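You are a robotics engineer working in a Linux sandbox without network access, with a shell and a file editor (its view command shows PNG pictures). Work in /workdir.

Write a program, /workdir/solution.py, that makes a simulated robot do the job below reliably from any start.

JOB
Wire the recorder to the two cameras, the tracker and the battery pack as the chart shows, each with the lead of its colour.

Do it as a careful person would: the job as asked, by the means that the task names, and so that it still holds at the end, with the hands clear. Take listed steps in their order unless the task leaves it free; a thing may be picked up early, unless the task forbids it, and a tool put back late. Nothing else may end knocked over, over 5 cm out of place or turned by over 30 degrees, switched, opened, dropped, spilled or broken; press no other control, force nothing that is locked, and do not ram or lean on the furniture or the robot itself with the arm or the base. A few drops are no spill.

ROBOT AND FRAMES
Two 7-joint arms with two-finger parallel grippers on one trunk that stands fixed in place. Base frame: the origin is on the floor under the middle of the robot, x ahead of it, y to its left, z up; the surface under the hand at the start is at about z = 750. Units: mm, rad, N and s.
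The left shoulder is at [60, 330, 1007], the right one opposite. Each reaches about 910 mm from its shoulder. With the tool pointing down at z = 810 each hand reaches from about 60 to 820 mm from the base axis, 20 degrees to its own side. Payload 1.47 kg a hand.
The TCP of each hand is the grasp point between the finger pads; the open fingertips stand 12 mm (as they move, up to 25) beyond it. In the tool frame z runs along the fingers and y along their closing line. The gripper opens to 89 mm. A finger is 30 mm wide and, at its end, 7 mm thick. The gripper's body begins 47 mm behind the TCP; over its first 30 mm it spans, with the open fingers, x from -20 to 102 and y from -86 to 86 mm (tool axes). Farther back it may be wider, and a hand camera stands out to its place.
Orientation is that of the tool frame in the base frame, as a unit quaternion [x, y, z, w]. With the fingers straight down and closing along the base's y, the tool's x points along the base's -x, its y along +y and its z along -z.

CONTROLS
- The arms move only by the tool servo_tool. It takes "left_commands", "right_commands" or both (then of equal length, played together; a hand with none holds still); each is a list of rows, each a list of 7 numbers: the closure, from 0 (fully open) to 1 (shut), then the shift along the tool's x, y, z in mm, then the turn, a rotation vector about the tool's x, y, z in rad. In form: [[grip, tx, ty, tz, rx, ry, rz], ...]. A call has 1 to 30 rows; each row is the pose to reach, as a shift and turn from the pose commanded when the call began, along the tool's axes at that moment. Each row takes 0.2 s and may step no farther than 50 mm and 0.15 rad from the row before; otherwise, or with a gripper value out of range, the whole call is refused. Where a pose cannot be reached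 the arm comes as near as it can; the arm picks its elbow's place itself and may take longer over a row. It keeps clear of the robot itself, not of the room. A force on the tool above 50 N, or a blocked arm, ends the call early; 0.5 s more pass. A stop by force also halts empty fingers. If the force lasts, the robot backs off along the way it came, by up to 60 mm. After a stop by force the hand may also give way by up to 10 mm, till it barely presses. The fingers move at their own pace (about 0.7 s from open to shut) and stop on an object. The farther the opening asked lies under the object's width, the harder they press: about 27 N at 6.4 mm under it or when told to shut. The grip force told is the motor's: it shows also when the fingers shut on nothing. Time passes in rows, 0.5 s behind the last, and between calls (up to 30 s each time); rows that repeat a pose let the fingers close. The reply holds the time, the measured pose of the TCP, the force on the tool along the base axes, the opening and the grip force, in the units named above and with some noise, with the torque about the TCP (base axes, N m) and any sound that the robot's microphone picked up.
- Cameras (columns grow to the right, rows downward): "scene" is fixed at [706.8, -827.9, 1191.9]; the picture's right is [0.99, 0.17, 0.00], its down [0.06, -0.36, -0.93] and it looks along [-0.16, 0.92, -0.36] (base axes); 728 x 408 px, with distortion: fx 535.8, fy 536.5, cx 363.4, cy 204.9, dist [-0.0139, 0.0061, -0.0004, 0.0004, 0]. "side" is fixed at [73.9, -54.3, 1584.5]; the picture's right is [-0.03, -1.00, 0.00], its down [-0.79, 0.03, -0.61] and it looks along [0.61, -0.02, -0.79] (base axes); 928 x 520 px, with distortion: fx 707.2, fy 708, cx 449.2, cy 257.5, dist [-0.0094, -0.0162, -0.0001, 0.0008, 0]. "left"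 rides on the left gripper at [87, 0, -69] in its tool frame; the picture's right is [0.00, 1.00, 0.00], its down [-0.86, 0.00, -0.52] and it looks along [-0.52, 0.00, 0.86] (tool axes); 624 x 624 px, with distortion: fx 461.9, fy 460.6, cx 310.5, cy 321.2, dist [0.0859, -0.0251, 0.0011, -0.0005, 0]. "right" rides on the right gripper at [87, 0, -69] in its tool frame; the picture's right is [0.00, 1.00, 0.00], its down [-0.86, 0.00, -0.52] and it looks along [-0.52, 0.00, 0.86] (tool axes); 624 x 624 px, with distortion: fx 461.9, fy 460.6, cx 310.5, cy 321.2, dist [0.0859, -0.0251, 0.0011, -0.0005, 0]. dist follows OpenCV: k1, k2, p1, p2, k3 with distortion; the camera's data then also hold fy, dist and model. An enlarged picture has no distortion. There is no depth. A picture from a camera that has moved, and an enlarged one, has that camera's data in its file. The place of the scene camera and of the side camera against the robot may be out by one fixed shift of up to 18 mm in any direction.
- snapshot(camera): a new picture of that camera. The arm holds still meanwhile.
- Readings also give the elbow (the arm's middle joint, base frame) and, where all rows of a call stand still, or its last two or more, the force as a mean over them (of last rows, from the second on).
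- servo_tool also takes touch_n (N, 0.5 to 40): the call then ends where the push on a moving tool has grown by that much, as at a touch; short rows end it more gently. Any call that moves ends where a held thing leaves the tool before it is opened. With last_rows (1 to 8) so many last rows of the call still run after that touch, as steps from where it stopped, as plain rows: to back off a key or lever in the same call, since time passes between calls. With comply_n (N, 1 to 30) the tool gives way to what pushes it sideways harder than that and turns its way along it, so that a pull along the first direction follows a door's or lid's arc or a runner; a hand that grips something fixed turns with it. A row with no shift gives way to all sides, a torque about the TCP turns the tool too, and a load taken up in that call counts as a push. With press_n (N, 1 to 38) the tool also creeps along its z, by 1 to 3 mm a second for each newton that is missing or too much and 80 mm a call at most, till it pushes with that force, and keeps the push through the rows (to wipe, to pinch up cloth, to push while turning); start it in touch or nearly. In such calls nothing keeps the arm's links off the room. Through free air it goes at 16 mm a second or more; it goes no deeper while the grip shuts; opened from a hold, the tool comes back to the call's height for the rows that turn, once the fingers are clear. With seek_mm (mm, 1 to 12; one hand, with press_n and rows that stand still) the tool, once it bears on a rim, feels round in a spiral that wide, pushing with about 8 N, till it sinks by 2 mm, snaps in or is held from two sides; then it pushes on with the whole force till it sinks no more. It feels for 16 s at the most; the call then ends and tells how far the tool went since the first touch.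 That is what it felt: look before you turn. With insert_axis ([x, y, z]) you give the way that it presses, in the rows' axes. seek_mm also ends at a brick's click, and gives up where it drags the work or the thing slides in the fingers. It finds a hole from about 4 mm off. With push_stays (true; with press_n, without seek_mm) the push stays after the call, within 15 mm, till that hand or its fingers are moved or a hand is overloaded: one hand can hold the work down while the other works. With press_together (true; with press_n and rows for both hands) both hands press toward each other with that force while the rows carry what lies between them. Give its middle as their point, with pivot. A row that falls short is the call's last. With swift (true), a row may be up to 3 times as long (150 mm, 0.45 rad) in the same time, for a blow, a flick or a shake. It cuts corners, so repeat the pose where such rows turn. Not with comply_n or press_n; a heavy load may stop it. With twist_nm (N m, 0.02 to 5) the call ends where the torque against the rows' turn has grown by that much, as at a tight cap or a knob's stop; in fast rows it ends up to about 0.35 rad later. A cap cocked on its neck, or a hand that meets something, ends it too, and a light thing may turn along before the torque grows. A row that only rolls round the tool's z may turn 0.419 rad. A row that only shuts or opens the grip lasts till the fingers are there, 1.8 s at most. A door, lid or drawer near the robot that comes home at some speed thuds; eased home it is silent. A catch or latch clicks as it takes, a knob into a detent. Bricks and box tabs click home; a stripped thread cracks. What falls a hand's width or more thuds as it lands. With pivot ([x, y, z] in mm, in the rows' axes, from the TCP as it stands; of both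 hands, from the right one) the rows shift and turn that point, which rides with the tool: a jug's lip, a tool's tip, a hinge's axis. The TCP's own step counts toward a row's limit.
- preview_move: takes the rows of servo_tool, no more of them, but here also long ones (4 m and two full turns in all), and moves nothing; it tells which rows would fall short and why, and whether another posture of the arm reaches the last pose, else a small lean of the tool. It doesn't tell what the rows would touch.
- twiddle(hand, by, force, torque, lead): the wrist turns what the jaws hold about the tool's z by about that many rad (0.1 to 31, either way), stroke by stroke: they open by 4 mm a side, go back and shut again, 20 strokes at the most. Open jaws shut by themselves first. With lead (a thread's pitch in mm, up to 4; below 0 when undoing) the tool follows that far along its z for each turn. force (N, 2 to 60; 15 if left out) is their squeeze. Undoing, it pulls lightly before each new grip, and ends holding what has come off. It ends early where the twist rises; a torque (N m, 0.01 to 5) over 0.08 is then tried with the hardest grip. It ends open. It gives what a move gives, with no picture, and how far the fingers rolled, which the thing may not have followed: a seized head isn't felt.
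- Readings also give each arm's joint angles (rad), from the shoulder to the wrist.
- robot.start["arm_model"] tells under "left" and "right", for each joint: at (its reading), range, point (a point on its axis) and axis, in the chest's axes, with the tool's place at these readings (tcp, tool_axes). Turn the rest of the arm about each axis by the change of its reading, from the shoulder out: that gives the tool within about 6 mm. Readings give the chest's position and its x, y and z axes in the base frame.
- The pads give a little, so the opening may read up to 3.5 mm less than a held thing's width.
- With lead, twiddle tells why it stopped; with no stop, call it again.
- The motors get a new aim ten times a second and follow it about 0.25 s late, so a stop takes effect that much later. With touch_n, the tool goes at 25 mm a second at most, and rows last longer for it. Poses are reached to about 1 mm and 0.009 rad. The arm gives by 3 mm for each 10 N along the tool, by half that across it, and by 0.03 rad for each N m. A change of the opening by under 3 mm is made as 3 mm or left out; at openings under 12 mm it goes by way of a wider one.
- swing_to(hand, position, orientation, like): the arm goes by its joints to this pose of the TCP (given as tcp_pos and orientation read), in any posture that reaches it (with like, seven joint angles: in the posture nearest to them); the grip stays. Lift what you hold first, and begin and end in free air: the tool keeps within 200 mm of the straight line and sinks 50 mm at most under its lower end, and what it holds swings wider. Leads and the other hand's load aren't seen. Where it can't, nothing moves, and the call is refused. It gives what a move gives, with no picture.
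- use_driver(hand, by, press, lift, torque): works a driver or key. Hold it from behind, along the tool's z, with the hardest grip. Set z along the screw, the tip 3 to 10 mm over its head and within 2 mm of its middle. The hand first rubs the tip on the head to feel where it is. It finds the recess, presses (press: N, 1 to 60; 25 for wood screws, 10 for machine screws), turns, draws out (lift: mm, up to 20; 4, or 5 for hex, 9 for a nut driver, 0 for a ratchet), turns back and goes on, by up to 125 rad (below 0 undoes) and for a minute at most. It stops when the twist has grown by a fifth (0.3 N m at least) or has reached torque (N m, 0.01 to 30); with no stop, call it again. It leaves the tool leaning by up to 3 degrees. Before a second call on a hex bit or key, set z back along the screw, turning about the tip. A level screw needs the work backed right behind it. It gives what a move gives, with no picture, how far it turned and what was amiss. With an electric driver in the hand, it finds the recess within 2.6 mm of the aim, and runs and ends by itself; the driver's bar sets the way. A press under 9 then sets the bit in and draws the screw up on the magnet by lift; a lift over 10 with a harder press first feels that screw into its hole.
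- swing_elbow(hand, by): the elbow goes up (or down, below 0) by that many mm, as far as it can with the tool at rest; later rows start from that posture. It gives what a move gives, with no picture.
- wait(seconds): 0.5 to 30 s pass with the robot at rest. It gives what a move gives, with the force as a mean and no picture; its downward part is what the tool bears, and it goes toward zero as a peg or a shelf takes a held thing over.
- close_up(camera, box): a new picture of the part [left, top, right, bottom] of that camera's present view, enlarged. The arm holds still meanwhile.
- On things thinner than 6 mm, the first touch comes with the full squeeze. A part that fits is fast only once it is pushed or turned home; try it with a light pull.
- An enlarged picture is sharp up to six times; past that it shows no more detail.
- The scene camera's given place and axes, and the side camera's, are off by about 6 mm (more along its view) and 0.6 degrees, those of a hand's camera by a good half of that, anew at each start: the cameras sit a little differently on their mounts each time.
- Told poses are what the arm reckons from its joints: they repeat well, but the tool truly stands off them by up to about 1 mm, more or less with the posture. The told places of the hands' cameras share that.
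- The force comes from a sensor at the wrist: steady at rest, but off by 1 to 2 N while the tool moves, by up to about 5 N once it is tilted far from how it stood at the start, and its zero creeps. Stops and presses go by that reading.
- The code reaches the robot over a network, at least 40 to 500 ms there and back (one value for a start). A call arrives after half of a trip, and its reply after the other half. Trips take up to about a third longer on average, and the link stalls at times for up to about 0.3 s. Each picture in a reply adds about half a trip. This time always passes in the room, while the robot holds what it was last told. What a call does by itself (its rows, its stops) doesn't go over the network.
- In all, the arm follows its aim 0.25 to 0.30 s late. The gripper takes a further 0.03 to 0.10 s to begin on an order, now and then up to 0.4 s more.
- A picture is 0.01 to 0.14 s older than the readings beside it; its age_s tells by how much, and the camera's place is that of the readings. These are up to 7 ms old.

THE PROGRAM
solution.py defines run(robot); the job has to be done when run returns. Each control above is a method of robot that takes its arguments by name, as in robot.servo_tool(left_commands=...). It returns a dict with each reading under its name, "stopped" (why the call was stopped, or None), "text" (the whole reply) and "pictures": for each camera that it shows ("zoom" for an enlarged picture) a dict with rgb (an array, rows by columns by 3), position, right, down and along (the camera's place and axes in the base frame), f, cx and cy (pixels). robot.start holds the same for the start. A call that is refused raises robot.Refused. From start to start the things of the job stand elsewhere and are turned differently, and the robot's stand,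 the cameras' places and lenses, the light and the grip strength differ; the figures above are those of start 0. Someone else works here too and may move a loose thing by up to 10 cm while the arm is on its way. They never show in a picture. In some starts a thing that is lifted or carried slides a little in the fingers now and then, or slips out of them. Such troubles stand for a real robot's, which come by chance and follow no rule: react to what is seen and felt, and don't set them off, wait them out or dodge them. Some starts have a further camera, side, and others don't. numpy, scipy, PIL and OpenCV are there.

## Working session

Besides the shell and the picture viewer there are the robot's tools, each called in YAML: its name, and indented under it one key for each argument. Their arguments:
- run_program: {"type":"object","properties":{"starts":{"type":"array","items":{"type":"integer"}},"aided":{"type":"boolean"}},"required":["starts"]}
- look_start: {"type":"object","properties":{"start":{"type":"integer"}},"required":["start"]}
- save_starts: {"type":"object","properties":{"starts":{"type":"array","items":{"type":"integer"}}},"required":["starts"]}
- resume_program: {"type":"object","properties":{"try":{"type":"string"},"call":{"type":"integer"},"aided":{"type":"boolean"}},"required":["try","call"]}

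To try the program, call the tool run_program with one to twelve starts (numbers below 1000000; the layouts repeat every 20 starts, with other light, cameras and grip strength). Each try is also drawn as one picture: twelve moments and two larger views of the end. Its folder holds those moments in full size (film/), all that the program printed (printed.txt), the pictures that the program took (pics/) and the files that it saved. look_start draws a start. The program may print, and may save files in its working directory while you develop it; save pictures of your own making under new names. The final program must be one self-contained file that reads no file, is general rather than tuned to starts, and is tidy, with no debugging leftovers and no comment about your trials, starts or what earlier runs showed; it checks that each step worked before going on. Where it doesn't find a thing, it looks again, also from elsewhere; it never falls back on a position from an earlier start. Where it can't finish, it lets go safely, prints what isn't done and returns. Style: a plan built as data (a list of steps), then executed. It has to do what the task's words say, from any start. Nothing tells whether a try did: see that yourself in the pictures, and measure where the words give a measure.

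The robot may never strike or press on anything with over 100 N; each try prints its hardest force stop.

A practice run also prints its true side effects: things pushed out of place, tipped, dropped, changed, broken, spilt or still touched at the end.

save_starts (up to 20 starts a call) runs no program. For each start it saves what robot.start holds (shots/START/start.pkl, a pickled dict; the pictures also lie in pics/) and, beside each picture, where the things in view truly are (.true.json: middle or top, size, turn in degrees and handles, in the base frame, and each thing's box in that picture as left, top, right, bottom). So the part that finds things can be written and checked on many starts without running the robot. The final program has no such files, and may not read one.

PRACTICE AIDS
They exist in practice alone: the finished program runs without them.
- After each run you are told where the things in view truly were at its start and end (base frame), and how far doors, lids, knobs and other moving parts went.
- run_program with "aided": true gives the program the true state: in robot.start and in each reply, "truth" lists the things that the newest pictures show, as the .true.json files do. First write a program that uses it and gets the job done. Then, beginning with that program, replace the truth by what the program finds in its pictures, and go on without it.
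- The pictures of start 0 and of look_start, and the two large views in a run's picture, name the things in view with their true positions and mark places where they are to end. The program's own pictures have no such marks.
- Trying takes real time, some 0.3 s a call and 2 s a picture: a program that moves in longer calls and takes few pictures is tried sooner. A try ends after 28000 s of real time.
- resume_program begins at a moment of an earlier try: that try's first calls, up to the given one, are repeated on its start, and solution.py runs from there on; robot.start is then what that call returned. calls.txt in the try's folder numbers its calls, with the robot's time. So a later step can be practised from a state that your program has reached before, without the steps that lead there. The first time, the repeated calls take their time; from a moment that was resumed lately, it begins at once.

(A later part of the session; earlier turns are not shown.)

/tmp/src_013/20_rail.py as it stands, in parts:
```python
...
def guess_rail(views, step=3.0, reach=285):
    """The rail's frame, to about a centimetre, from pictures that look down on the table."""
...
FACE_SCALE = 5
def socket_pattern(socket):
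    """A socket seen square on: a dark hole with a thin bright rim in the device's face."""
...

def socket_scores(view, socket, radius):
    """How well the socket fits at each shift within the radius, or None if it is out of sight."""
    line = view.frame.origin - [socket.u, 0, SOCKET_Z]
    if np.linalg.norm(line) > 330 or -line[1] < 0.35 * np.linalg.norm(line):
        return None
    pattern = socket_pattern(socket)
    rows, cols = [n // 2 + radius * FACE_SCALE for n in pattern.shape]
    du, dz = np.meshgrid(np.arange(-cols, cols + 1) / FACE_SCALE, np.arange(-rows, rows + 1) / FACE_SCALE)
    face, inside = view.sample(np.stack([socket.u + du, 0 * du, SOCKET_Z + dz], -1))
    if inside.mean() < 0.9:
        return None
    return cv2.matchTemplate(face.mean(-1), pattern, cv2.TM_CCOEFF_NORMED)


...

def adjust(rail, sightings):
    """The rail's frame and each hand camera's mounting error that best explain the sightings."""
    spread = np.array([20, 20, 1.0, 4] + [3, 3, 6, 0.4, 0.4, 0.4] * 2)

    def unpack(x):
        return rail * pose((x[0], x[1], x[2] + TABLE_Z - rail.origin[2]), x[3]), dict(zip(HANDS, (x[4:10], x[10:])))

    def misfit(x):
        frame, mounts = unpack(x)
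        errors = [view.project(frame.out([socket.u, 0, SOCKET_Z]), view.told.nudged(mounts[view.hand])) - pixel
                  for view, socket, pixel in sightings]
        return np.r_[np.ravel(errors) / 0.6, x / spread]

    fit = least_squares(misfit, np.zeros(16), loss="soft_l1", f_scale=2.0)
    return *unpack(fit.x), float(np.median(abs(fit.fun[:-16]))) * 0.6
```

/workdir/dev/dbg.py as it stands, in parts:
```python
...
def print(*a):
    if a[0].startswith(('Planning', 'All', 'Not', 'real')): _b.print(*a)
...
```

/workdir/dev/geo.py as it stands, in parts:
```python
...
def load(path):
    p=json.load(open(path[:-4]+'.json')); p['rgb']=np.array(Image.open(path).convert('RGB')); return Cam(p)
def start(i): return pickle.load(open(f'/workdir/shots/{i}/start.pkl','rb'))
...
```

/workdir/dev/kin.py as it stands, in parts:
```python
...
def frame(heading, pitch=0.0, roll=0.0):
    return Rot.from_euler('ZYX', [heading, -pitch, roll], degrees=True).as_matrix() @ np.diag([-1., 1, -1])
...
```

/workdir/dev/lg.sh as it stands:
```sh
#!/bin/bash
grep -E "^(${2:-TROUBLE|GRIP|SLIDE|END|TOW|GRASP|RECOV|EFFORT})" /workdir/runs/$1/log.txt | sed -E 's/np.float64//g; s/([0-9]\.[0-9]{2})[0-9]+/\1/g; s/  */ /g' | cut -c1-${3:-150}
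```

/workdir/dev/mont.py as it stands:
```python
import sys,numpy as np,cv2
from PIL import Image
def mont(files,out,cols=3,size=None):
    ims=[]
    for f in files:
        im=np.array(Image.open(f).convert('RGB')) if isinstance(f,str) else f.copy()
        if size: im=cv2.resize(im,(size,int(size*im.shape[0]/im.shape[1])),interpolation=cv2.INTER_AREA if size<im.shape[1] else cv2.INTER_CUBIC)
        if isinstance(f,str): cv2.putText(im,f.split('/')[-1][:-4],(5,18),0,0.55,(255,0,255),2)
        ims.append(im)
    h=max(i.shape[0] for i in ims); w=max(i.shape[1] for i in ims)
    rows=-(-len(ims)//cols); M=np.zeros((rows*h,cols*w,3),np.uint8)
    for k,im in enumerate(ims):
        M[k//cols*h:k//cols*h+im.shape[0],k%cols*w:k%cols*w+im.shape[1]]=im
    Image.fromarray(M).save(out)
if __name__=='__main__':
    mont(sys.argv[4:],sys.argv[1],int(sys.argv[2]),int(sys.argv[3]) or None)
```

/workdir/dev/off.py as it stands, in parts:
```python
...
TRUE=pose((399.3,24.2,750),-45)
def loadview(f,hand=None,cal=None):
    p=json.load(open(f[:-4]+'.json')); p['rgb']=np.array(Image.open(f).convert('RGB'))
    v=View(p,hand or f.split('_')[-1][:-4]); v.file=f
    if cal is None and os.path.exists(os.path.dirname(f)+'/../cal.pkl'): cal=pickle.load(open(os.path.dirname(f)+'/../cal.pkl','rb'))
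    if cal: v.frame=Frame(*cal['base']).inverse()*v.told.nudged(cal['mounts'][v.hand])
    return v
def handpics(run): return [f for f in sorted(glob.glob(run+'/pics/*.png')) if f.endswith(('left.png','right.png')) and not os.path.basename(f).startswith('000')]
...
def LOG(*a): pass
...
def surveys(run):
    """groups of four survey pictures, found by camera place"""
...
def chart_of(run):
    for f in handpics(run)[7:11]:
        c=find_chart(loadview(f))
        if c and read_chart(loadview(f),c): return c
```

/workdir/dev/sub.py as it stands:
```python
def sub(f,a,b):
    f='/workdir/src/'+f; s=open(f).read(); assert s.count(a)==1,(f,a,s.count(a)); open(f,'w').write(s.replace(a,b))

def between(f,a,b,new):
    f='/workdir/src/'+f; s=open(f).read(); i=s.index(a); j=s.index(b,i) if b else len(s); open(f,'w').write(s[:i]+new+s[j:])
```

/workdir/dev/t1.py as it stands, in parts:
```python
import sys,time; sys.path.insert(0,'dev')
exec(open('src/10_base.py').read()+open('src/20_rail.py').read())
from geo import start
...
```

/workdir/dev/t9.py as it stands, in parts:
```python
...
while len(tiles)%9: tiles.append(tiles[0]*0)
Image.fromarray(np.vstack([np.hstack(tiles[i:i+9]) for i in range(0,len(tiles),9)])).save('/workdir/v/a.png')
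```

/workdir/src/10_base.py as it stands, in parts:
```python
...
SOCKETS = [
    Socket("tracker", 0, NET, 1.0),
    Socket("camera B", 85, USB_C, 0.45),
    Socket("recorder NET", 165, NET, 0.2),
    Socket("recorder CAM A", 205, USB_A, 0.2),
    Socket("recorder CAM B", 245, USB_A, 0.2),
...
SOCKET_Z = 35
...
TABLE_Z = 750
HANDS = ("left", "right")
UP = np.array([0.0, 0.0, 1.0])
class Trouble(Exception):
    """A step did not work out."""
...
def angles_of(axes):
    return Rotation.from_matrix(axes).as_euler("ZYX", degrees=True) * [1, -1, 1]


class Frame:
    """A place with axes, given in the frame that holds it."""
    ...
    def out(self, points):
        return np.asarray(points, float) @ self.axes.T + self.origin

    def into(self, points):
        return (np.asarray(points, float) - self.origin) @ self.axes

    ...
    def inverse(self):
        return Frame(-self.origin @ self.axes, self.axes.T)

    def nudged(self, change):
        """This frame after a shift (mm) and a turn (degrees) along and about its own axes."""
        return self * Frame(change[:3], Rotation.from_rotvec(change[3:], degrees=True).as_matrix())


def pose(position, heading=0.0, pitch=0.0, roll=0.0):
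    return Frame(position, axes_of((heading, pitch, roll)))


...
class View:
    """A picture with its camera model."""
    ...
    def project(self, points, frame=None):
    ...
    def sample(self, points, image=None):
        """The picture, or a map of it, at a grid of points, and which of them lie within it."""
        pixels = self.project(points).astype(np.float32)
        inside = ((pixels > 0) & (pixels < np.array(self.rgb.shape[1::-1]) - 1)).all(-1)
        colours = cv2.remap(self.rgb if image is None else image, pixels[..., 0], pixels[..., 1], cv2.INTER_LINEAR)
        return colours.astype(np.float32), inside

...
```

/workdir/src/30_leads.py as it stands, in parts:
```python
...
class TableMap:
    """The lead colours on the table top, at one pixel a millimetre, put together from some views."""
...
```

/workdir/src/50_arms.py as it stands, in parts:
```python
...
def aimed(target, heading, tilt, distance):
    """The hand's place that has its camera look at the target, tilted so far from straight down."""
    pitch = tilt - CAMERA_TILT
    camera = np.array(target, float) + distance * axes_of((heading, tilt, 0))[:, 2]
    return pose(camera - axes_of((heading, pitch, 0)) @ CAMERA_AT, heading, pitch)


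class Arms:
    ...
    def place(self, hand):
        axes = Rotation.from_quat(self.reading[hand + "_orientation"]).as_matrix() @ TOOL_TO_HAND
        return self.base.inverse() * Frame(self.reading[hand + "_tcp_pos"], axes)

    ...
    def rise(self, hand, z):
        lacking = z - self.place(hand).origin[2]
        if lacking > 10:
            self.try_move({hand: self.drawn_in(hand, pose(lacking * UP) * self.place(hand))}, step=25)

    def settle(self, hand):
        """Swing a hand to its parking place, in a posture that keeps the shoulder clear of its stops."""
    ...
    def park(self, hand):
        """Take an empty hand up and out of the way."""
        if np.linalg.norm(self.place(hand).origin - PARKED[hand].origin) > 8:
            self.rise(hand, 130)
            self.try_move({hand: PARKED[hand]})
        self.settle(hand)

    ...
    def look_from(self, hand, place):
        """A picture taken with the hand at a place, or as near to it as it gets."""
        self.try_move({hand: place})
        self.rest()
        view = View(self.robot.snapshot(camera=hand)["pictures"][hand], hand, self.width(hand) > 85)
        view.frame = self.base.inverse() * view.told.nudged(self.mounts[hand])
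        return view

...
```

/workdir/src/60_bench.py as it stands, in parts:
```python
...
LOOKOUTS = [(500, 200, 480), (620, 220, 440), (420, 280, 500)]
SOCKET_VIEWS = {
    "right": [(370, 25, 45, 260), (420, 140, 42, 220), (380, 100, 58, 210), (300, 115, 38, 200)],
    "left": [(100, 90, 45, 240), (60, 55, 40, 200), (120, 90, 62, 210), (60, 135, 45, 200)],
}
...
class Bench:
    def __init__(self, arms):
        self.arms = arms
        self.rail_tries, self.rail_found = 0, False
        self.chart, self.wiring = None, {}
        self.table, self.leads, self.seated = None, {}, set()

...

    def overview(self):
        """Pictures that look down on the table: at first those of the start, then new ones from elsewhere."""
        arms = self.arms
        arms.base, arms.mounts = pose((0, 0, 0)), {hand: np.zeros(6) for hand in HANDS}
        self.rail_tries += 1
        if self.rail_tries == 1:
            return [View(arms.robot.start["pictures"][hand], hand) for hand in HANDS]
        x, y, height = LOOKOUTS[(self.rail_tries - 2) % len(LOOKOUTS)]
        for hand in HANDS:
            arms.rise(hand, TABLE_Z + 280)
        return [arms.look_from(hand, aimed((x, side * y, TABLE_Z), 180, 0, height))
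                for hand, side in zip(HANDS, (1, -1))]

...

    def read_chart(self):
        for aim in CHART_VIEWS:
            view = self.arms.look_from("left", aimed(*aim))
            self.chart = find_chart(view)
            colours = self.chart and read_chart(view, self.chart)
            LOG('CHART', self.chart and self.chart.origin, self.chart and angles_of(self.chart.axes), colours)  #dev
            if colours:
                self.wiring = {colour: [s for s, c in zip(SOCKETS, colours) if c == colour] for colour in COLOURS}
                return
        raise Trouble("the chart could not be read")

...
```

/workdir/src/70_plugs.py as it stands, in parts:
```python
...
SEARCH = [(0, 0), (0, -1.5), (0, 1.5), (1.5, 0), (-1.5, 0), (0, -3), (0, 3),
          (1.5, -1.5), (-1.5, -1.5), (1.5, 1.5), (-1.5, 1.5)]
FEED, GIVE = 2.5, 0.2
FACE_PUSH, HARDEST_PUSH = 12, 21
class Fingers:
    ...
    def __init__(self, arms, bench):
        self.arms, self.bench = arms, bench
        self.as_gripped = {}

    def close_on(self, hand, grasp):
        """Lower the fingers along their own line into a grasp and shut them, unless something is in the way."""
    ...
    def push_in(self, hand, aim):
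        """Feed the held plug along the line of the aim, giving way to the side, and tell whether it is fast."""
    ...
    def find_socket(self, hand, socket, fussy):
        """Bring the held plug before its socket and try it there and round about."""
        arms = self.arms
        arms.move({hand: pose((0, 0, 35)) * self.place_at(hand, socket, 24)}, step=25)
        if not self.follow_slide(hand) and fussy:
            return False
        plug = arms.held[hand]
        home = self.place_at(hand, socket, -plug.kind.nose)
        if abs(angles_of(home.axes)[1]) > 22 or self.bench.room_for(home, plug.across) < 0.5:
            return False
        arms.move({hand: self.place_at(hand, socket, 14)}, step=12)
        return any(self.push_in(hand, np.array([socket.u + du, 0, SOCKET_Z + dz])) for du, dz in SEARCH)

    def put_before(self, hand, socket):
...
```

save_starts:
  starts: [100,101,102,103,104,105,106,107,108,109,110,111,112,113,114,115,116,117,118,119]

```text
shots/100: start.pkl, pics/000_scene.true.json, pics/000_right.true.json, pics/000_left.true.json, pics/000_side.true.json
shots/101: start.pkl, pics/000_scene.true.json, pics/000_right.true.json, pics/000_left.true.json, pics/000_side.true.json
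shots/102: start.pkl, pics/000_scene.true.json, pics/000_right.true.json, pics/000_left.true.json, pics/000_side.true.json
shots/103: start.pkl, pics/000_scene.true.json, pics/000_right.true.json, pics/000_left.true.json, pics/000_side.true.json
shots/104: start.pkl, pics/000_scene.true.json, pics/000_right.true.json, pics/000_left.true.json, pics/000_side.true.json
shots/105: start.pkl, pics/000_scene.true.json, pics/000_right.true.json, pics/000_left.true.json, pics/000_side.true.json
shots/106: start.pkl, pics/000_scene.true.json, pics/000_right.true.json, pics/000_left.true.json, pics/000_side.true.json
shots/107: start.pkl, pics/000_scene.true.json, pics/000_right.true.json, pics/000_left.true.json, pics/000_side.true.json
shots/108: start.pkl, pics/000_scene.true.json, pics/000_right.true.json, pics/000_left.true.json, pics/000_side.true.json
shots/109: start.pkl, pics/000_scene.true.json, pics/000_right.true.json, pics/000_left.true.json, pics/000_side.true.json
shots/110: start.pkl, pics/000_scene.true.json, pics/000_right.true.json, pics/000_left.true.json, pics/000_side.true.json
shots/111: start.pkl, pics/000_scene.true.json, pics/000_right.true.json, pics/000_left.true.json, pics/000_side.true.json
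shots/112: start.pkl, pics/000_scene.true.json, pics/000_right.true.json, pics/000_left.true.json, pics/000_side.true.json
shots/113: start.pkl, pics/000_scene.true.json, pics/000_right.true.json, pics/000_left.true.json, pics/000_side.true.json
shots/114: start.pkl, pics/000_scene.true.json, pics/000_right.true.json, pics/000_left.true.json, pics/000_side.true.json
shots/115: start.pkl, pics/000_scene.true.json, pics/000_right.true.json, pics/000_left.true.json, pics/000_side.true.json
shots/116: start.pkl, pics/000_scene.true.json, pics/000_right.true.json, pics/000_left.true.json, pics/000_side.true.json
shots/117: start.pkl, pics/000_scene.true.json, pics/000_right.true.json, pics/000_left.true.json, pics/000_side.true.json
shots/118: start.pkl, pics/000_scene.true.json, pics/000_right.true.json, pics/000_left.true.json, pics/000_side.true.json
shots/119: start.pkl, pics/000_scene.true.json, pics/000_right.true.json, pics/000_left.true.json, pics/000_side.true.json
```

save_starts:
  starts: [120,121,122,123,124,125,126,127,128,129,130,131,132,133,134,135,136,137,138,139]

```text
shots/120: start.pkl, pics/000_scene.true.json, pics/000_right.true.json, pics/000_left.true.json, pics/000_side.true.json
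shots/121: start.pkl, pics/000_scene.true.json, pics/000_right.true.json, pics/000_left.true.json, pics/000_side.true.json
shots/122: start.pkl, pics/000_scene.true.json, pics/000_right.true.json, pics/000_left.true.json, pics/000_side.true.json
shots/123: start.pkl, pics/000_scene.true.json, pics/000_right.true.json, pics/000_left.true.json, pics/000_side.true.json
shots/124: start.pkl, pics/000_scene.true.json, pics/000_right.true.json, pics/000_left.true.json, pics/000_side.true.json
shots/125: start.pkl, pics/000_scene.true.json, pics/000_right.true.json, pics/000_left.true.json, pics/000_side.true.json
shots/126: start.pkl, pics/000_scene.true.json, pics/000_right.true.json, pics/000_left.true.json, pics/000_side.true.json
shots/127: start.pkl, pics/000_scene.true.json, pics/000_right.true.json, pics/000_left.true.json, pics/000_side.true.json
shots/128: start.pkl, pics/000_scene.true.json, pics/000_right.true.json, pics/000_left.true.json, pics/000_side.true.json
shots/129: start.pkl, pics/000_scene.true.json, pics/000_right.true.json, pics/000_left.true.json, pics/000_side.true.json
shots/130: start.pkl, pics/000_scene.true.json, pics/000_right.true.json, pics/000_left.true.json, pics/000_side.true.json
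shots/131: start.pkl, pics/000_scene.true.json, pics/000_right.true.json, pics/000_left.true.json, pics/000_side.true.json
shots/132: start.pkl, pics/000_scene.true.json, pics/000_right.true.json, pics/000_left.true.json, pics/000_side.true.json
shots/133: start.pkl, pics/000_scene.true.json, pics/000_right.true.json, pics/000_left.true.json, pics/000_side.true.json
shots/134: start.pkl, pics/000_scene.true.json, pics/000_right.true.json, pics/000_left.true.json, pics/000_side.true.json
shots/135: start.pkl, pics/000_scene.true.json, pics/000_right.true.json, pics/000_left.true.json, pics/000_side.true.json
shots/136: start.pkl, pics/000_scene.true.json, pics/000_right.true.json, pics/000_left.true.json, pics/000_side.true.json
shots/137: start.pkl, pics/000_scene.true.json, pics/000_right.true.json, pics/000_left.true.json, pics/000_side.true.json
shots/138: start.pkl, pics/000_scene.true.json, pics/000_right.true.json, pics/000_left.true.json, pics/000_side.true.json
shots/139: start.pkl, pics/000_scene.true.json, pics/000_right.true.json, pics/000_left.true.json, pics/000_side.true.json
```

save_starts:
  starts: [140,141,142,143,144,145,146,147,148,149,150,151,152,153,154,155,156,157,158,159]

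```text
shots/140: start.pkl, pics/000_scene.true.json, pics/000_right.true.json, pics/000_left.true.json, pics/000_side.true.json
shots/141: start.pkl, pics/000_scene.true.json, pics/000_right.true.json, pics/000_left.true.json, pics/000_side.true.json
shots/142: start.pkl, pics/000_scene.true.json, pics/000_right.true.json, pics/000_left.true.json, pics/000_side.true.json
shots/143: start.pkl, pics/000_scene.true.json, pics/000_right.true.json, pics/000_left.true.json, pics/000_side.true.json
shots/144: start.pkl, pics/000_scene.true.json, pics/000_right.true.json, pics/000_left.true.json, pics/000_side.true.json
shots/145: start.pkl, pics/000_scene.true.json, pics/000_right.true.json, pics/000_left.true.json, pics/000_side.true.json
shots/146: start.pkl, pics/000_scene.true.json, pics/000_right.true.json, pics/000_left.true.json, pics/000_side.true.json
shots/147: start.pkl, pics/000_scene.true.json, pics/000_right.true.json, pics/000_left.true.json, pics/000_side.true.json
shots/148: start.pkl, pics/000_scene.true.json, pics/000_right.true.json, pics/000_left.true.json, pics/000_side.true.json
shots/149: start.pkl, pics/000_scene.true.json, pics/000_right.true.json, pics/000_left.true.json, pics/000_side.true.json
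shots/150: start.pkl, pics/000_scene.true.json, pics/000_right.true.json, pics/000_left.true.json, pics/000_side.true.json
shots/151: start.pkl, pics/000_scene.true.json, pics/000_right.true.json, pics/000_left.true.json, pics/000_side.true.json
shots/152: start.pkl, pics/000_scene.true.json, pics/000_right.true.json, pics/000_left.true.json, pics/000_side.true.json
shots/153: start.pkl, pics/000_scene.true.json, pics/000_right.true.json, pics/000_left.true.json, pics/000_side.true.json
shots/154: start.pkl, pics/000_scene.true.json, pics/000_right.true.json, pics/000_left.true.json, pics/000_side.true.json
shots/155: start.pkl, pics/000_scene.true.json, pics/000_right.true.json, pics/000_left.true.json, pics/000_side.true.json
shots/156: start.pkl, pics/000_scene.true.json, pics/000_right.true.json, pics/000_left.true.json, pics/000_side.true.json
shots/157: start.pkl, pics/000_scene.true.json, pics/000_right.true.json, pics/000_left.true.json, pics/000_side.true.json
shots/158: start.pkl, pics/000_scene.true.json, pics/000_right.true.json, pics/000_left.true.json, pics/000_side.true.json
shots/159: start.pkl, pics/000_scene.true.json, pics/000_right.true.json, pics/000_left.true.json, pics/000_side.true.json
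```

```bash
cd /workdir; nproc; cat > dev/t11.py <<'EOF'
exec(open('/workdir/dev/off.py').read())
from multiprocessing import Pool
cv2.setNumThreads(1)
def one(s):
    vs=[loadview(f'/workdir/shots/{s}/pics/000_{h}.png',cal=0) for h in HANDS]
    b=guess_rail(vs)
    return s, TRUE.into(b.out([0,0,0]))[:2], TRUE.into(b.out([450,0,0]))[:2]-[450,0]
S=sorted(int(x) for x in os.listdir('/workdir/shots'))
with Pool(4) as p: R=p.map(one,S)
E=np.array([np.r_[a,b] for _,a,b in R])
for (s,a,b),e in zip(R,E):
    if abs(e).max()>9: print(s,e)
print('median',np.median(E,0),'mad',np.median(abs(E-np.median(E,0)),0))
EOF
time python3 dev/t11.py
```

```text
2
median [-1.62  1.36 -1.62  1.44] mad [2.12 1.96 2.12 2.12]
real	1m52.668s
user	3m34.872s
sys	0m4.186s
```

```bash
cd /workdir; python3 - <<'EOF'
exec(open('/workdir/dev/sub.py').read())
f='70_plugs.py'
sub(f,'''        self.as_gripped = {}
''','''        self.as_gripped = {}
        self.offsets = {hand: [SAG * UP] for hand in HANDS}
''')
sub(f,'FEED, GIVE = 2.5, 0.2','FEED, GIVE, SAG = 2.5, 0.2, 0.8')
sub(f,'''        """Bring the held plug before its socket and try it there and round about."""''',
'''        """Bring the held plug before its socket; try it at the offset that others went in at, and round about."""''')
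sub(f,'''        return any(self.push_in(hand, np.array([socket.u + du, 0, SOCKET_Z + dz])) for du, dz in SEARCH)
''','''        middle = np.array([socket.u, 0, SOCKET_Z])
        aim = middle + np.mean(self.offsets[hand], axis=0)
        if not any(self.push_in(hand, aim + [du, 0, dz]) for du, dz in SEARCH):
            return False
        self.offsets[hand].append(arms.place(hand).out(plug.tip) - middle)
        return True
''')
f='20_rail.py'
between(f,'def socket_scores','def adjust','''def socket_scores(view, socket, radius, depth):
    """How well the socket fits at each shift within the radius, at that depth, or None if it is out of sight."""
    line = view.frame.origin - [socket.u, 0, SOCKET_Z]
    if np.linalg.norm(line) > 330 or -line[1] < 0.35 * np.linalg.norm(line):
        return None
    pattern = socket_pattern(socket)
    rows, cols = [n // 2 + radius * FACE_SCALE for n in pattern.shape]
    du, dz = np.meshgrid(np.arange(-cols, cols + 1) / FACE_SCALE, np.arange(-rows, rows + 1) / FACE_SCALE)
    face, inside = view.sample(np.stack([socket.u + du, 0 * du + depth, SOCKET_Z + dz], -1))
    if inside.mean() < 0.9:
        return None
    return cv2.matchTemplate(face.mean(-1), pattern, cv2.TM_CCOEFF_NORMED)


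def sight_sockets(view, radius, depths):
    """The sockets that a view shows, as (view, socket, pixel); they must agree on one shift of the rail."""
    slack, trials = 3 * FACE_SCALE, []
    for depth in depths:
        scores = {s: socket_scores(view, s, radius, depth) for s in SOCKETS}
        scores = {s: score for s, score in scores.items() if score is not None}
        joint = sum(np.clip(ndimage.maximum_filter(score, slack), 0, 1) ** 6 for score in scores.values())
        trials.append((np.max(joint), depth, joint, scores))
    best, depth, joint, scores = max(trials)
    if not scores:
        return []
    near = ndimage.maximum_filter(joint == best, 2 * slack)
    near[[0, -1], :] = near[:, [0, -1]] = False
    found = []
    for socket, score in scores.items():
        row, col = np.unravel_index(np.where(near, score, -1).argmax(), score.shape)
        lines = score[row, col - 1:col + 2], score[row - 1:row + 2, col]
        if score[row, col] < 0.75 or any(b <= max(a, c) for a, b, c in lines):
            continue
        fine = [(a - c) / (2 * (a - 2 * b + c)) for a, b, c in lines]
        du, dz = (np.array([col, row]) + fine) / FACE_SCALE - radius
        found.append((view, socket, view.project([socket.u + du, depth, SOCKET_Z + dz])))
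    return found


''')
sub(f,'''    return *unpack(fit.x), float(np.median(abs(fit.fun[:-16]))) * 0.6
''','''    return *unpack(fit.x), float(np.median(abs(fit.fun[:-16]))) * 0.6


def calibrate(rail, views):
    """The rail's frame and the mounting errors, from a wide and then a narrow search for the sockets."""
    mounts = {hand: np.zeros(6) for hand in HANDS}
    for radius, depths in ((16, range(-24, 25, 4)), (5, (-3, 0, 3)), (4, (0,))):
        for view in views:
            view.frame = rail.inverse() * view.told.nudged(mounts[view.hand])
        sightings = [sighting for view in views for sighting in sight_sockets(view, radius, depths)]
        if not sightings:
            raise Trouble("the sockets are not where the rail seemed to be")
        rail, mounts, error = adjust(rail, sightings)
    counts = [sum(seen.hand == view.hand for seen, _, _ in sightings) for view in views]
    LOG('CAL', rail.origin, angles_of(rail.axes)[0], mounts, error, counts)  #dev
    if min(counts) < 5 or error > 1.0:
        raise Trouble("the sockets could not be made out")
    return rail, mounts
''')
f='60_bench.py'
between(f,'    def overview','    def read_chart','''    def look_over(self, x, y, height):
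        """Pictures that look down on the table from both sides."""
        arms = self.arms
        arms.base = pose((0, 0, 0))
        for hand in HANDS:
            arms.rise(hand, TABLE_Z + 280)
        return [arms.look_from(hand, aimed((x, side * y, TABLE_Z), 180, 0, height))
                for hand, side in zip(HANDS, (1, -1))]

    def find_rail(self):
        """Find the rail roughly, then fix it and both hand cameras by looking into its sockets."""
        arms, views = self.arms, []
        if self.overviews:
            self.overviews += self.look_over(*next(self.lookouts))
        else:
            self.overviews = [View(arms.robot.start["pictures"][hand], hand) for hand in HANDS]
        arms.base = guess_rail(self.overviews)
        for hand in SOCKET_VIEWS:
            arms.settle(hand)
        for hand, aims in SOCKET_VIEWS.items():
            views += [arms.look_from(hand, aimed((u, 0, SOCKET_Z), *aim)) for u, *aim in aims]
            arms.base, arms.mounts = calibrate(arms.base, views)
            if hand == "right":
                arms.park(hand)
        self.rail_found = True
        _pk.dump(dict(base=(arms.base.origin, arms.base.axes), mounts=arms.mounts), open('cal.pkl', 'wb'))  #dev

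''')
sub(f,'''        self.rail_tries, self.rail_found = 0, False
''','''        self.overviews, self.lookouts, self.rail_found = [], itertools.cycle(LOOKOUTS), False
''')
sub(f,'''        arms.base = pose((0, 0, 0))
''','''        arms.base, arms.mounts = pose((0, 0, 0)), {hand: np.zeros(6) for hand in HANDS}
''')
EOF
cat > dev/t12.py <<'EOF'
exec(open('/workdir/dev/off.py').read())
from multiprocessing import Pool
cv2.setNumThreads(1)
def one(run):
    rng=np.random.default_rng(1); fs=handpics(run); cal=pickle.load(open(run+'/cal.pkl','rb')); out=[]
    fs=fs[:4]+fs[22:26] if run.endswith('020_start24') else fs[:8]
    ref=Frame(*cal['base'])
    for k in range(3):
        g=ref*pose((*rng.uniform(-12,12,2),0),rng.uniform(-1.5,1.5))
        vs=[loadview(f,cal=0) for f in fs]; t=time.time()
        try:
            b,m=calibrate(g,vs[:4]); b,m=calibrate(b,vs)
            out.append(f"{ref.into(b.origin).round(1)} {abs(np.r_[m['left']-cal['mounts']['left'],m['right']-cal['mounts']['right']]).max():.1f}")
        except Trouble as e: out.append(str(e))
    return run[-12:],out,round(time.time()-t,1)
runs=[r for r in sorted(glob.glob('/workdir/runs/0[12]*')) if os.path.exists(r+'/cal.pkl') and r.split('/')[-1]>='019']
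with Pool(2) as p:
    for r in p.imap(one,runs): print(*r)
run='/workdir/runs/020_start24'; fs=handpics(run)
vs=[loadview(run+f'/pics/000_{h}.png',cal=0) for h in HANDS]
for k in (4,10,16):
    vs+=[loadview(f,cal=0) for f in fs[k:k+2]]
    base=guess_rail(vs); print('guess',TRUE.into(base.origin),angles_of(base.axes)[0])
EOF
python3 dev/t12.py
```

```text
/019_start12 ['[ 0.  0. -0.] 0.1', '[ 0.  0. -0.] 0.1', '[ 0.  0. -0.] 0.1'] 6.6
/019_start14 ['[0. 0. 0.] 0.0', '[0. 0. 0.] 0.0', '[0. 0. 0.] 0.0'] 7.7
/019_start17 ['[ 0.   0.  -0.1] 0.3', '[ 0.   0.  -0.1] 0.3', '[ 0.   0.  -0.1] 0.3'] 9.5
s/019_start5 ['[ 0.   0.  -0.1] 0.1', '[ 0.   0.  -0.1] 0.1', '[ 0.   0.  -0.1] 0.1'] 9.4
/020_start20 ['[ 0.  0. -0.] 0.1', '[ 0.  0. -0.] 0.1', '[ 0.  0. -0.] 0.1'] 9.1
/020_start21 ['[-0.1 -0.1 -0.1] 0.5', '[-0.1 -0.1 -0.1] 0.5', '[-0.1 -0.1 -0.1] 0.5'] 8.8
/020_start22 ['[ 0. -0. -0.] 0.0', '[ 0. -0. -0.] 0.0', '[ 0. -0. -0.] 0.0'] 8.2
/020_start23 ['[0.1 0.1 0.4] 0.4', '[0.1 0.1 0.4] 0.4', '[0.1 0.1 0.4] 0.4'] 8.1
/020_start24 ['[-0.1  0.  -0.2] 0.5', '[-0.1  0.  -0.2] 0.5', '[-0.1  0.  -0.2] 0.5'] 9.4
/020_start26 ['[-0.  0.  0.] 0.1', '[-0.  0.  0.] 0.1', '[-0.  0.  0.] 0.1'] 10.6
/020_start27 ['[ 0. -0. -0.] 0.0', '[ 0. -0. -0.] 0.0', '[ 0. -0. -0.] 0.0'] 8.8
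/020_start29 ['[-0.  -0.  -0.5] 0.5', '[-0.  -0.  -0.5] 0.5', '[-0.  -0.  -0.5] 0.5'] 9.0
guess [-1.62  5.76  0.  ] -45.00000000000001
guess [-1.62  5.76  0.  ] -45.00000000000001
guess [0.5  3.64 0.  ] -45.00000000000001
```

```bash
cd /workdir; dev/lg.sh 020_start22 'STEP lay|STEP take|TROUBLE|GRIP|SLIDE|END|TOW|GRASP|RECOV|EFFORT|DRAG|LEAD' 170 | sed -n '1,200p' | grep -vE '^END True True' | tail -62; sed -n 605,640p runs/020_start22/log.txt | grep -E '^ +T|look_from<' | cut -c1-250
```

```text
SLIDE left [-0.05 0. 0.08] 0.07 0.10
SLIDE right [-0.05 -0. -0.14] -0.41 0.10
END False False [366.33 -3.56 32.03] [-0.14 0.28 0.2 ]
END False False [366.99 -3.56 30.63] [ 0.21 -0.35 -0.3 ]
END False False [366.49 -3.63 34.73] [-0.57 0. 0. ]
END False False [366.57 -2.85 34.43] [-0.14 -0.42 -0.2 ]
END False False [364.52 -3.19 35.73] [ 0.14 -0.28 -0.3 ]
END False False [366.71 -3.42 31.13] [ 0.07 0.49 -0.2 ]
END False False [366.47 -3.56 35.73] [-0. -0.28 0. ]
END False False [368.36 -3.52 31.9 ] [-0. -0.28 0.1 ]
END False False [363.22 -3.77 32.1 ] [ 0.42 -0.43 -0.3 ]
END False False [366.78 -3.9 35.05] [ 0.49 -0.36 -0.4 ]
LEAD green [('barrel', array([ 38., 143., 6.]), -177, False, (0.08)), ('barrel', array([410., 107., 6.]), -16, False, (0.08))] {}
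LEAD blue [('USB-C', array([122., 248., 5.]), 165, False, (0.13)), ('USB-A', array([494., 198., 6.]), 4, False, (0.12))] {}
LEAD yellow [('network', array([ 53., 237., 7.]), 176, False, (0.11)), ('network', array([423., 262., 7.]), 20, False, (0.11))] {'blue': 16}
STEP lay the green lead ready
STEP take one of its plugs
GRASP [ 43.94 142.58 25.9 ] [-176.56 -0. 0. ] 24 -5.99
GRIP left barrel 13.0 [ 19.06 -0. -19.79] 0.3 0.1 [ 1.44 -0.34 -0.51] [ 0.35 1.58 -0. ] 0.09
STEP take its other plug
TOW [409.84 107.07 6.5 ] [320.18 114.91 6.5 ] 175
GRASP [316.93 115.87 25.9 ] [173.72 -0. 0. ] 24 -5.99
GRIP right barrel 13.3 [-20.07 0. -20.18] -2.3 0.13 [ 1.72 -0.41 -1.53] [179.86 -3.57 0. ] 0.1
SLIDE left [ 0.23 0. -0.18] 0.50 0.10
SLIDE right [ 0.49 -0. 0.12] 2.25 0.10
LEAD blue [('USB-C', array([123., 248., 5.]), 165, False, (0.14)), ('USB-A', array([494., 198., 6.]), 4, False, (0.12))] {}
LEAD yellow [('network', array([ 53., 237., 7.]), 176, False, (0.11)), ('network', array([423., 263., 7.]), 20, False, (0.1))] {'blue': 15}
STEP lay the blue lead ready
DRAG left [122.51 248.03 5. ] [ -0. -90. 0.]
GRASP [124.75 248.5 25.9 ] [180. -0. 0.] 32 33.04
LEAD blue [('USB-C', array([122., 203., 5.]), -178, False, (0.13)), ('USB-A', array([497., 198., 6.]), 4, False, (0.12))] {}
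LEAD yellow [('network', array([ 54., 202., 7.]), 169, False, (0.1)), ('network', array([424., 263., 7.]), 19, False, (0.11))] {'blue': 18}
DRAG left [121.84 202.71 5. ] [ -0. -55. 0.]
GRASP [113.06 202.16 25.9 ] [-175.65 -0. 0. ] 27 38.86
LEAD blue [('USB-C', array([119., 152., 5.]), -174, False, (0.1)), ('USB-A', array([497., 199., 6.]), 3, False, (0.12))] {}
LEAD yellow [('network', array([ 53., 145., 7.]), 173, False, (0.07)), ('network', array([409., 257., 7.]), 25, False, (0.11))] {'blue': 3}
DRAG right [119.45 152.33 5. ] [ 60.62 -35. 0. ]
GRASP [240.61 178.65 26.75] [-155.59 -0. -4. ] 12 26.33
LEAD blue [('USB-C', array([182., 160., 5.]), 157, False, (0.1)), ('USB-A', array([543., 216., 6.]), 22, False, (0.1))] {}
LEAD yellow [('network', array([ 59., 144., 7.]), 175, False, (0.08)), ('network', array([409., 257., 7.]), 27, False, (0.12))] {'blue': 6}
STEP take one of its plugs
GRASP [186.42 156.8 25.9 ] [157.27 -0. 0. ] 25 37.7
GRIP left USB-C 14.0 [ 20.66 0. -24.55] 1.1 0.3 [-4.67 0.76 2.04] [ 1.39 -13.51 0.08] 0.27
STEP take its other plug
TOW [543.06 215.6 5.5 ] [317.54 133.52 5.5 ] 200
GRASP [309.88 133.92 25.9 ] [-161.5 -0. 0. ] 28 -7.2
GRIP right USB-A 16.9 [-19.79 0. -20.76] -1.5 0.12 [ 1.51 -0.65 -0.74] [-179.76 -1.22 0. ] 0.12
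SLIDE left [1.02 0. 1.51] 7.40 0.18
END False False [85.08 -3.08 35.53] [0.14 0.28 0.4 ]
END False False [85.39 -3.24 34.7 ] [ 0.07 0.07 -0.1 ]
SLIDE right [ 0.92 -0. 0.33] 4.57 0.13
LEAD yellow [('network', array([ 60., 144., 7.]), -180, False, (0.08)), ('network', array([409., 257., 7.]), 30, False, (0.11))] {}
STEP lay the yellow lead ready
STEP take one of its plugs
GRASP [ 65.39 143.1 25.9 ] [-179.34 -0. 0. ] 27 -6.89
GRIP left network 15.8 [ 19.17 0. -19.24] -0.0 0.11 [ 1.34 -0.32 -0.67] [0.35 1.38 0. ] 0.11
STEP take its other plug
TOW [409.2 256.82 7. ] [227.94 172.3 7. ] 205
GRASP [215.22 162.96 25.9 ] [-152.52 -0. 0. ] 27 -6.89
GRIP right network 15.8 [-20.15 -0. -19.07] -1.6 0.13 [ 1.32 -0.67 -1.13] [-179.82 -2.22 0. ] 0.11
SLIDE left [ 0.39 0. -0.22] 0.73 0.11
SLIDE right [ 0.14 -0. -0.49] -0.36 0.13
     T 
496s 362 try_move<look_from<survey  | R [389.3 92.0 235.2] [-89.6 -31.2 -0.0] F[1.1 0.0 -0.6] w88.9/0 q[0.7 -0.9] e[131 -357 494]
497s 363 rest<look_from<survey {'seconds': 0.5} | L [-140.9 38.3 259.4] [175.3 -0.0 0.0] F[-0.1 -0.3 -0.3] w88.9/0 q[1.5 0.3] e[-545 166 469] | R [388.9 91.9 235.3] [-89.6 -31.3 -0.1] F[1.0 -0.1 -0.6] w88.9/0 q[0.7 -0.9] e[131 -357 494]
364 look_from<survey<execute {'camera': 'right'}
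     T 
538s 380 try_move<look_from<survey  | L [90.2 14.1 235.6] [90.5 -31.2 0.3] F[0.0 0.0 -1.0] w88.9/0 q[1.5 -1.2] e[-323 217 371] || stops so far: 1, the hardest at 50 N
539s 381 rest<look_from<survey {'seconds': 0.5} | L [89.9 14.1 235.8] [90.6 -31.1 0.3] F[-0.1 0.3 -0.7] w88.9/0 q[1.5 -1.2] e[-324 218 371] | R [470.1 -47.2 239.2] [-169.6 0.1 0.1] F[0.8 0.1 -0.1] w88.9/0 q[1.4 0.5] e[149 -328 464] || stops so far: 1
382 look_from<survey<make_ready {'camera': 'left'}
     T y [424.9 262.0 7.0] 18 t90; y [49.4 201.9 7.0] 169 t90; b [494.9 197.6 5.0] 3 t90; b [120.8 202.6 5.0] 183 t89
544s 383 try_move<look_from<survey  | L [89.7 80.2 235.3] [-112.8 -31.1 0.7] F[0.3 -0.7 -0.5] w88.9/0 q[1.1 1.6] e[-368 40 534] || stops so far: 1, the hardest at 50 N
545s 384 try_move<look_from<survey  | L [89.4 90.4 234.0] [-90.0 -31.1 -0.4] F[0.8 -0.8 -0.5] w88.9/0 q[1.4 2.0] e[-320 54 510] || stops so far: 1, the hardest at 50 N
546s 385 rest<look_from<survey {'seconds': 0.5} | L [89.1 91.1 235.1] [-89.9 -31.2 -0.5] F[0.3 -0.6 -0.2] w88.9/0 q[1.4 2.0] e[-320 54 510] | R [470.1 -47.2 239.2] [-169.6 0.1 0.1] F[0.6 0.2 -0.3] w88.9/0 q[1.4 0.5] e[149 -328 464] || stops so far: 1
```

```bash
cd /workdir; cat dev/mont.py; cat > dev/t13.py <<'EOF'
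# top views (table map pictures) of the surveys of a run
exec(open('/workdir/dev/off.py').read())
run=sys.argv[1]; S=surveys(run); print(len(S)); ch=chart_of(run) or pose((190,320,0),0,0,63)
tiles=[]
for k in map(int,sys.argv[2:]):
    t=TableMap(S[k],ch); im=np.zeros(t.source.shape+(3,),np.uint8)
    for i,v in enumerate(t.views):
        c,_=v.sample(t.points); im[t.source==i]=c[t.source==i]
    im=np.ascontiguousarray(im[::-1]); cv2.putText(im,str(k),(5,20),0,.7,(255,255,255),2); tiles.append(im)
while len(tiles)%2: tiles.append(tiles[0]*0)
Image.fromarray(np.vstack([np.hstack(tiles[i:i+2]) for i in range(0,len(tiles),2)])).save('/workdir/v/a.png')
EOF
python3 dev/t13.py runs/020_start22 2 3 4 5
```

```text
import sys,numpy as np,cv2
from PIL import Image
def mont(files,out,cols=3,size=None):
    ims=[]
    for f in files:
        im=np.array(Image.open(f).convert('RGB')) if isinstance(f,str) else f.copy()
        if size: im=cv2.resize(im,(size,int(size*im.shape[0]/im.shape[1])),interpolation=cv2.INTER_AREA if size<im.shape[1] else cv2.INTER_CUBIC)
        if isinstance(f,str): cv2.putText(im,f.split('/')[-1][:-4],(5,18),0,0.55,(255,0,255),2)
        ims.append(im)
    h=max(i.shape[0] for i in ims); w=max(i.shape[1] for i in ims)
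    rows=-(-len(ims)//cols); M=np.zeros((rows*h,cols*w,3),np.uint8)
    for k,im in enumerate(ims):
        M[k//cols*h:k//cols*h+im.shape[0],k%cols*w:k%cols*w+im.shape[1]]=im
    Image.fromarray(M).save(out)
if __name__=='__main__':
    mont(sys.argv[4:],sys.argv[1],int(sys.argv[2]),int(sys.argv[3]) or None)
7
```

View /workdir/v/a.png

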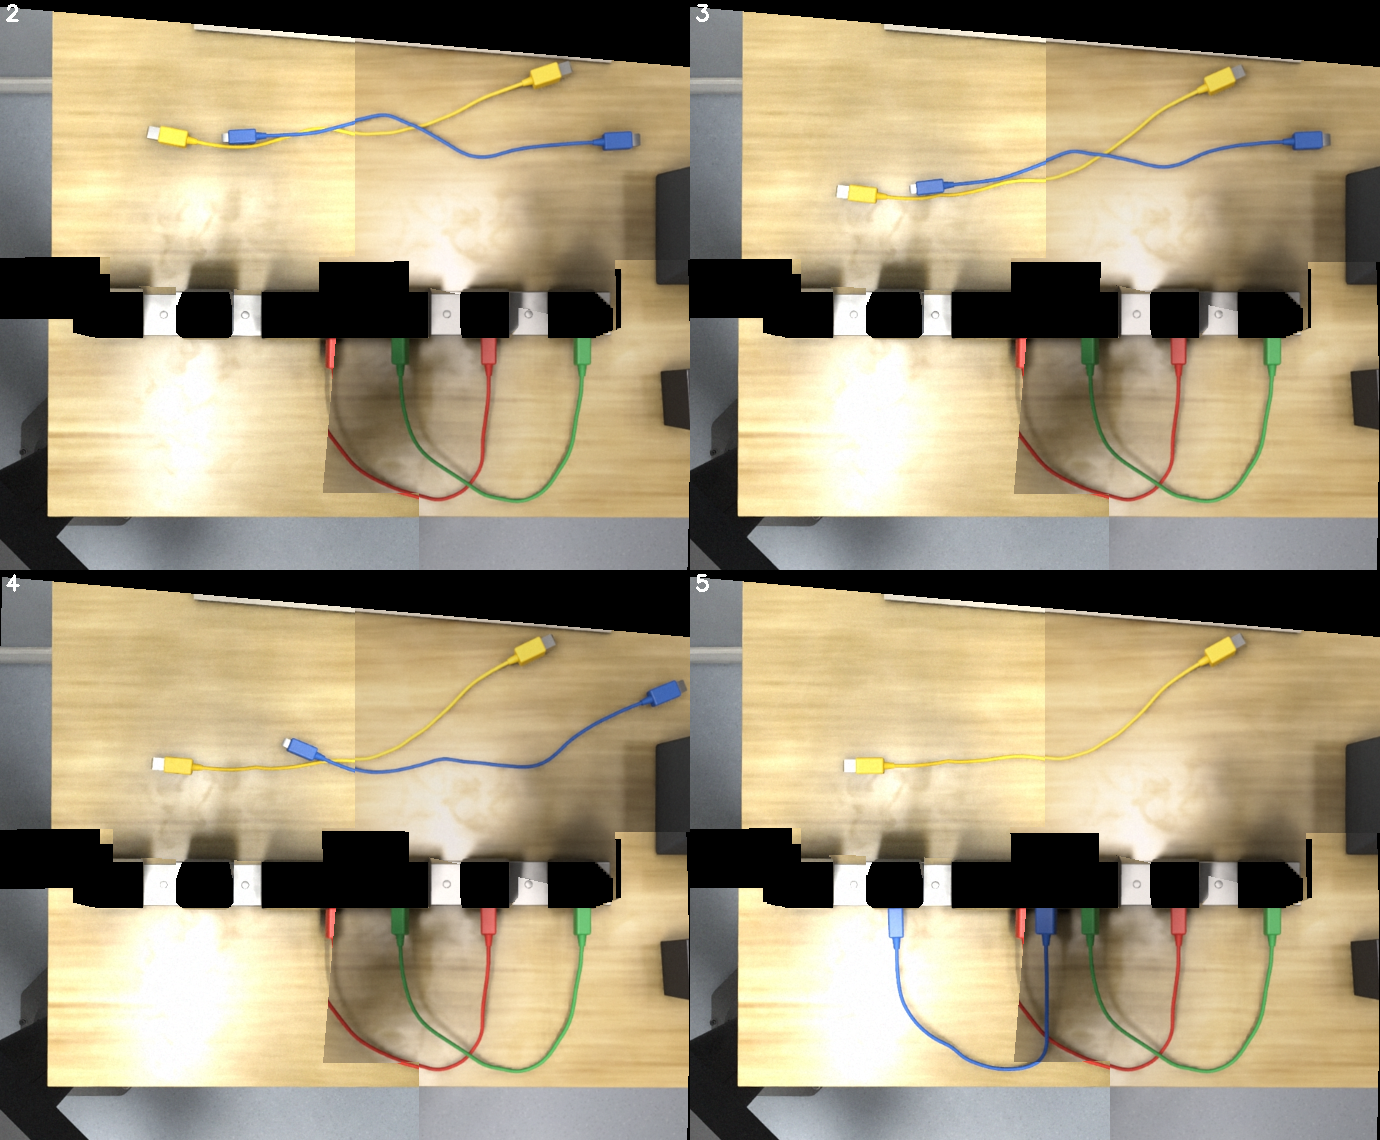

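```bash
cd /workdir; dev/lg.sh 020_start29 'STEP lay|STEP take|TROUBLE|GRIP|SLIDE|END|TOW|GRASP|RECOV|EFFORT|DRAG|LEAD' 170 | grep -vE '^END True True' | sed 's/array//g'; python3 dev/t13.py runs/020_start29 0 1 2 3 4 5
```

```text
LEAD red [('USB-A', ([42., 60., 6.]), -177, False, (0.12)), ('USB-C', ([426., 77., 5.]), 2, False, (0.07))] {}
LEAD green [('barrel', ([105., 157., 6.]), -179, False, (0.09)), ('barrel', ([482., 159., 6.]), -1, False, (0.08))] {'yellow': 5}
LEAD blue [('USB-C', ([ 70., 224., 5.]), -178, False, (0.17)), ('USB-A', ([453., 240., 6.]), 3, False, (0.14))] {}
LEAD yellow [('network', ([-19., 157., 7.]), -173, False, (0.12)), ('network', ([353., 194., 7.]), 13, False, (0.09))] {'green': 3}
EFFORT {'red': 55, 'green': (17.89), 'blue': (29.71), 'yellow': (22.16)}
STEP lay the yellow lead ready
STEP take one of its plugs
GRASP [-13.06 159.63 25.9 ] [-172.09 -0. 0. ] 27 -6.89
GRIP left network 16.0 [ 20.07 0. -18.79] -1.3 0.12 [-0.08 -1.24 -0.69] [-0.08 1.21 0. ] 0.1
STEP take its other plug
TOW [353.05 193.79 7. ] [240.28 152.75 7. ] 200
TOW [258.53 109.65 7. ] [230.33 119.91 7. ] 160
TOW [247.06 142. 7. ] [228.26 148.84 7. ] 160
TOW [306. 170. 0.] [256. 170. 0.] 180
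TOW [199.11 226.9 8. ] [108.48 184.64 8. ] 205
GRASP [ 93.28 147.03 25.9 ] [-160.07 -0. 0. ] 27 47.1
GRASP [ 93.18 146.72 25.9 ] [-160.12 -0. 0. ] 27 48.1
GRASP [ 93. 147.37 25.9 ] [-160.29 -0. 0. ] 27 48.1
GRASP [ 92.34 148.83 25.9 ] [-160.29 -0. 0. ] 23 48.3
GRASP [ 93.09 147.32 25.9 ] [-160.16 -0. 0. ] 27 48.1
TROUBLE the yellow plug could not be gripped
EFFORT {'red': 55, 'green': (78.89), 'blue': (29.71), 'yellow': (47.16)}
STEP take its other plug
TOW [306. 115. 0.] [286. 115. 0.] 180
GRASP [269.83 116.6 25.9 ] [-179.98 -0. 0. ] 27 -6.29
GRIP right network 16.3 [-20.31 0. -18.34] -0.8 0.14 [ 0.77 0.29 -0.92] [179.68 -1.21 -0. ] 0.13
SLIDE left [ 0.2 0. -0.17] 0.63 0.12
SLIDE right [ 0.42 0. -0.43] -0.20 0.12
LEAD red [('USB-A', ([42., 60., 6.]), -177, False, (0.11)), ('USB-C', ([425., 76., 5.]), 2, False, (0.08))] {}
LEAD green [('barrel', ([114., 138., 6.]), -165, False, (0.07)), ('barrel', ([130., 209., 6.]), -110, False, (0.1))] {}
LEAD blue [('USB-C', ([ 70., 223., 5.]), -178, False, (0.17)), ('USB-A', ([453., 240., 6.]), 3, False, (0.14))] {'green': 15}
STEP lay the blue lead ready
STEP take one of its plugs
GRASP [ 76.11 225.99 25.9 ] [-177.13 -0. 0. ] 25 -6.3
GRIP left USB-C 14.1 [ 20.67 -0. -21.38] -1.4 0.31 [-10.9 -0.51 3.9 ] [ 1.51 -19.43 0.24] 0.24
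STEP take its other plug
TOW [452.59 240.05 5.5 ] [288.04 145.05 5.5 ] 210
TOW [287.68 144.45 5.5 ] [231.3 164.97 5.5 ] 160
TOW [243.26 156.31 5.5 ] [224.47 163.15 5.5 ] 160
TOW [306. 115. 0.] [286. 115. 0.] 180
GRASP [269.58 121.17 25.9 ] [-179.23 -0. 0. ] 28 -7.2
GRIP right USB-A 16.6 [-19.71 -0. -20.85] -1.0 0.12 [ 1.15 0.07 -0.93] [-179.89 -1.68 0. ] 0.12
SLIDE left [1.08 0. 1.78] 6.86 0.17
END False False [85.63 0.34 34.79] [-0.71 0.85 0.4 ]
END False False [85.56 -0.51 33.99] [ 0.35 -0.07 0.2 ]
SLIDE right [ 0.42 -0. -0.39] -0.19 0.11
LEAD red [('USB-A', ([42., 60., 6.]), -177, False, (0.11)), ('USB-C', ([425., 77., 5.]), 2, False, (0.08))] {}
LEAD green [('barrel', ([111., 139., 6.]), -168, False, (0.07)), ('barrel', ([122., 211., 6.]), -123, False, (0.09))] {}
STEP lay the red lead ready
DRAG left [42.21 59.71 5.5 ] [ 0. 70. 0.]
GRASP [42.5 59.5 29.2] [180. -0. 0.] 32 2.58
LEAD red [('USB-A', ([ 42., 128., 6.]), 179, False, (0.06)), ('USB-C', ([422., 77., 5.]), -5, False, (0.07))] {}
LEAD green [('barrel', ([111., 140., 6.]), -168, False, (0.07)), ('barrel', ([122., 212., 6.]), -123, False, (0.09))] {}
STEP take one of its plugs
GRASP [ 49.12 129.77 25.9 ] [179.02 -0. 0. ] 28 -7.2
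GRIP left USB-A 17.3 [ 19.82 0. -20.8 ] -1.5 0.09 [-0.94 -1.07 -0.24] [0.44 0.65 0. ] 0.09
STEP take its other plug
TOW [421.67 76.68 5. ] [318.3 114.3 5. ] 160
GRASP [304.56 118.39 25.9 ] [157.93 -0. 0. ] 25 -6.3
GRIP right USB-C 14.1 [-19.65 0. -20.93] -1.3 0.13 [ 0.07 -0.03 -0.48] [-179.63 -2.92 0. ] 0.1
SLIDE left [-1.33 0. 0.35] -1.79 0.13
SLIDE right [ 0.15 -0. 0.27] 0.67 0.11
END False False [364.72 -1.77 34.41] [-0.71 0.14 0.7 ]
END False False [365.58 -2.01 33.06] [ 0.14 -0.28 0.2 ]
LEAD green [('barrel', ([111., 139., 6.]), -168, False, (0.07)), ('barrel', ([122., 211., 6.]), -123, False, (0.09))] {}
STEP lay the green lead ready
STEP take one of its plugs
GRASP [116.92 142.72 25.9 ] [-168.37 -0. 0. ] 24 -5.99
GRIP left barrel 13.1 [ 20.05 0. -19.57] -1.4 0.1 [ 0.15 -0.71 -0.67] [ 0.87 2.51 -0.01] 0.09
STEP take its other plug
TOW [306. 115. 0.] [286. 115. 0.] 180
GRASP [251.74 173.45 27.17] [-148.18 -0. -4. ] 24 -1.99
GRIP right barrel 13.4 [-20.66 0. -21.08] -0.8 0.15 [-0.04 -0.43 -0.38] [-178.91 -1.96 0.01] 0.15
SLIDE left [-0.29 0. 0.09] 0.09 0.09
SLIDE right [-0.42 -0. 0.48] 0.06 0.16
5Traceback (most recent call last):
  File "/workdir/dev/t13.py", line 6, in <module>
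    t=TableMap(S[k],ch); im=np.zeros(t.source.shape+(3,),np.uint8)
               ~^^^
IndexError: list index out of range
```

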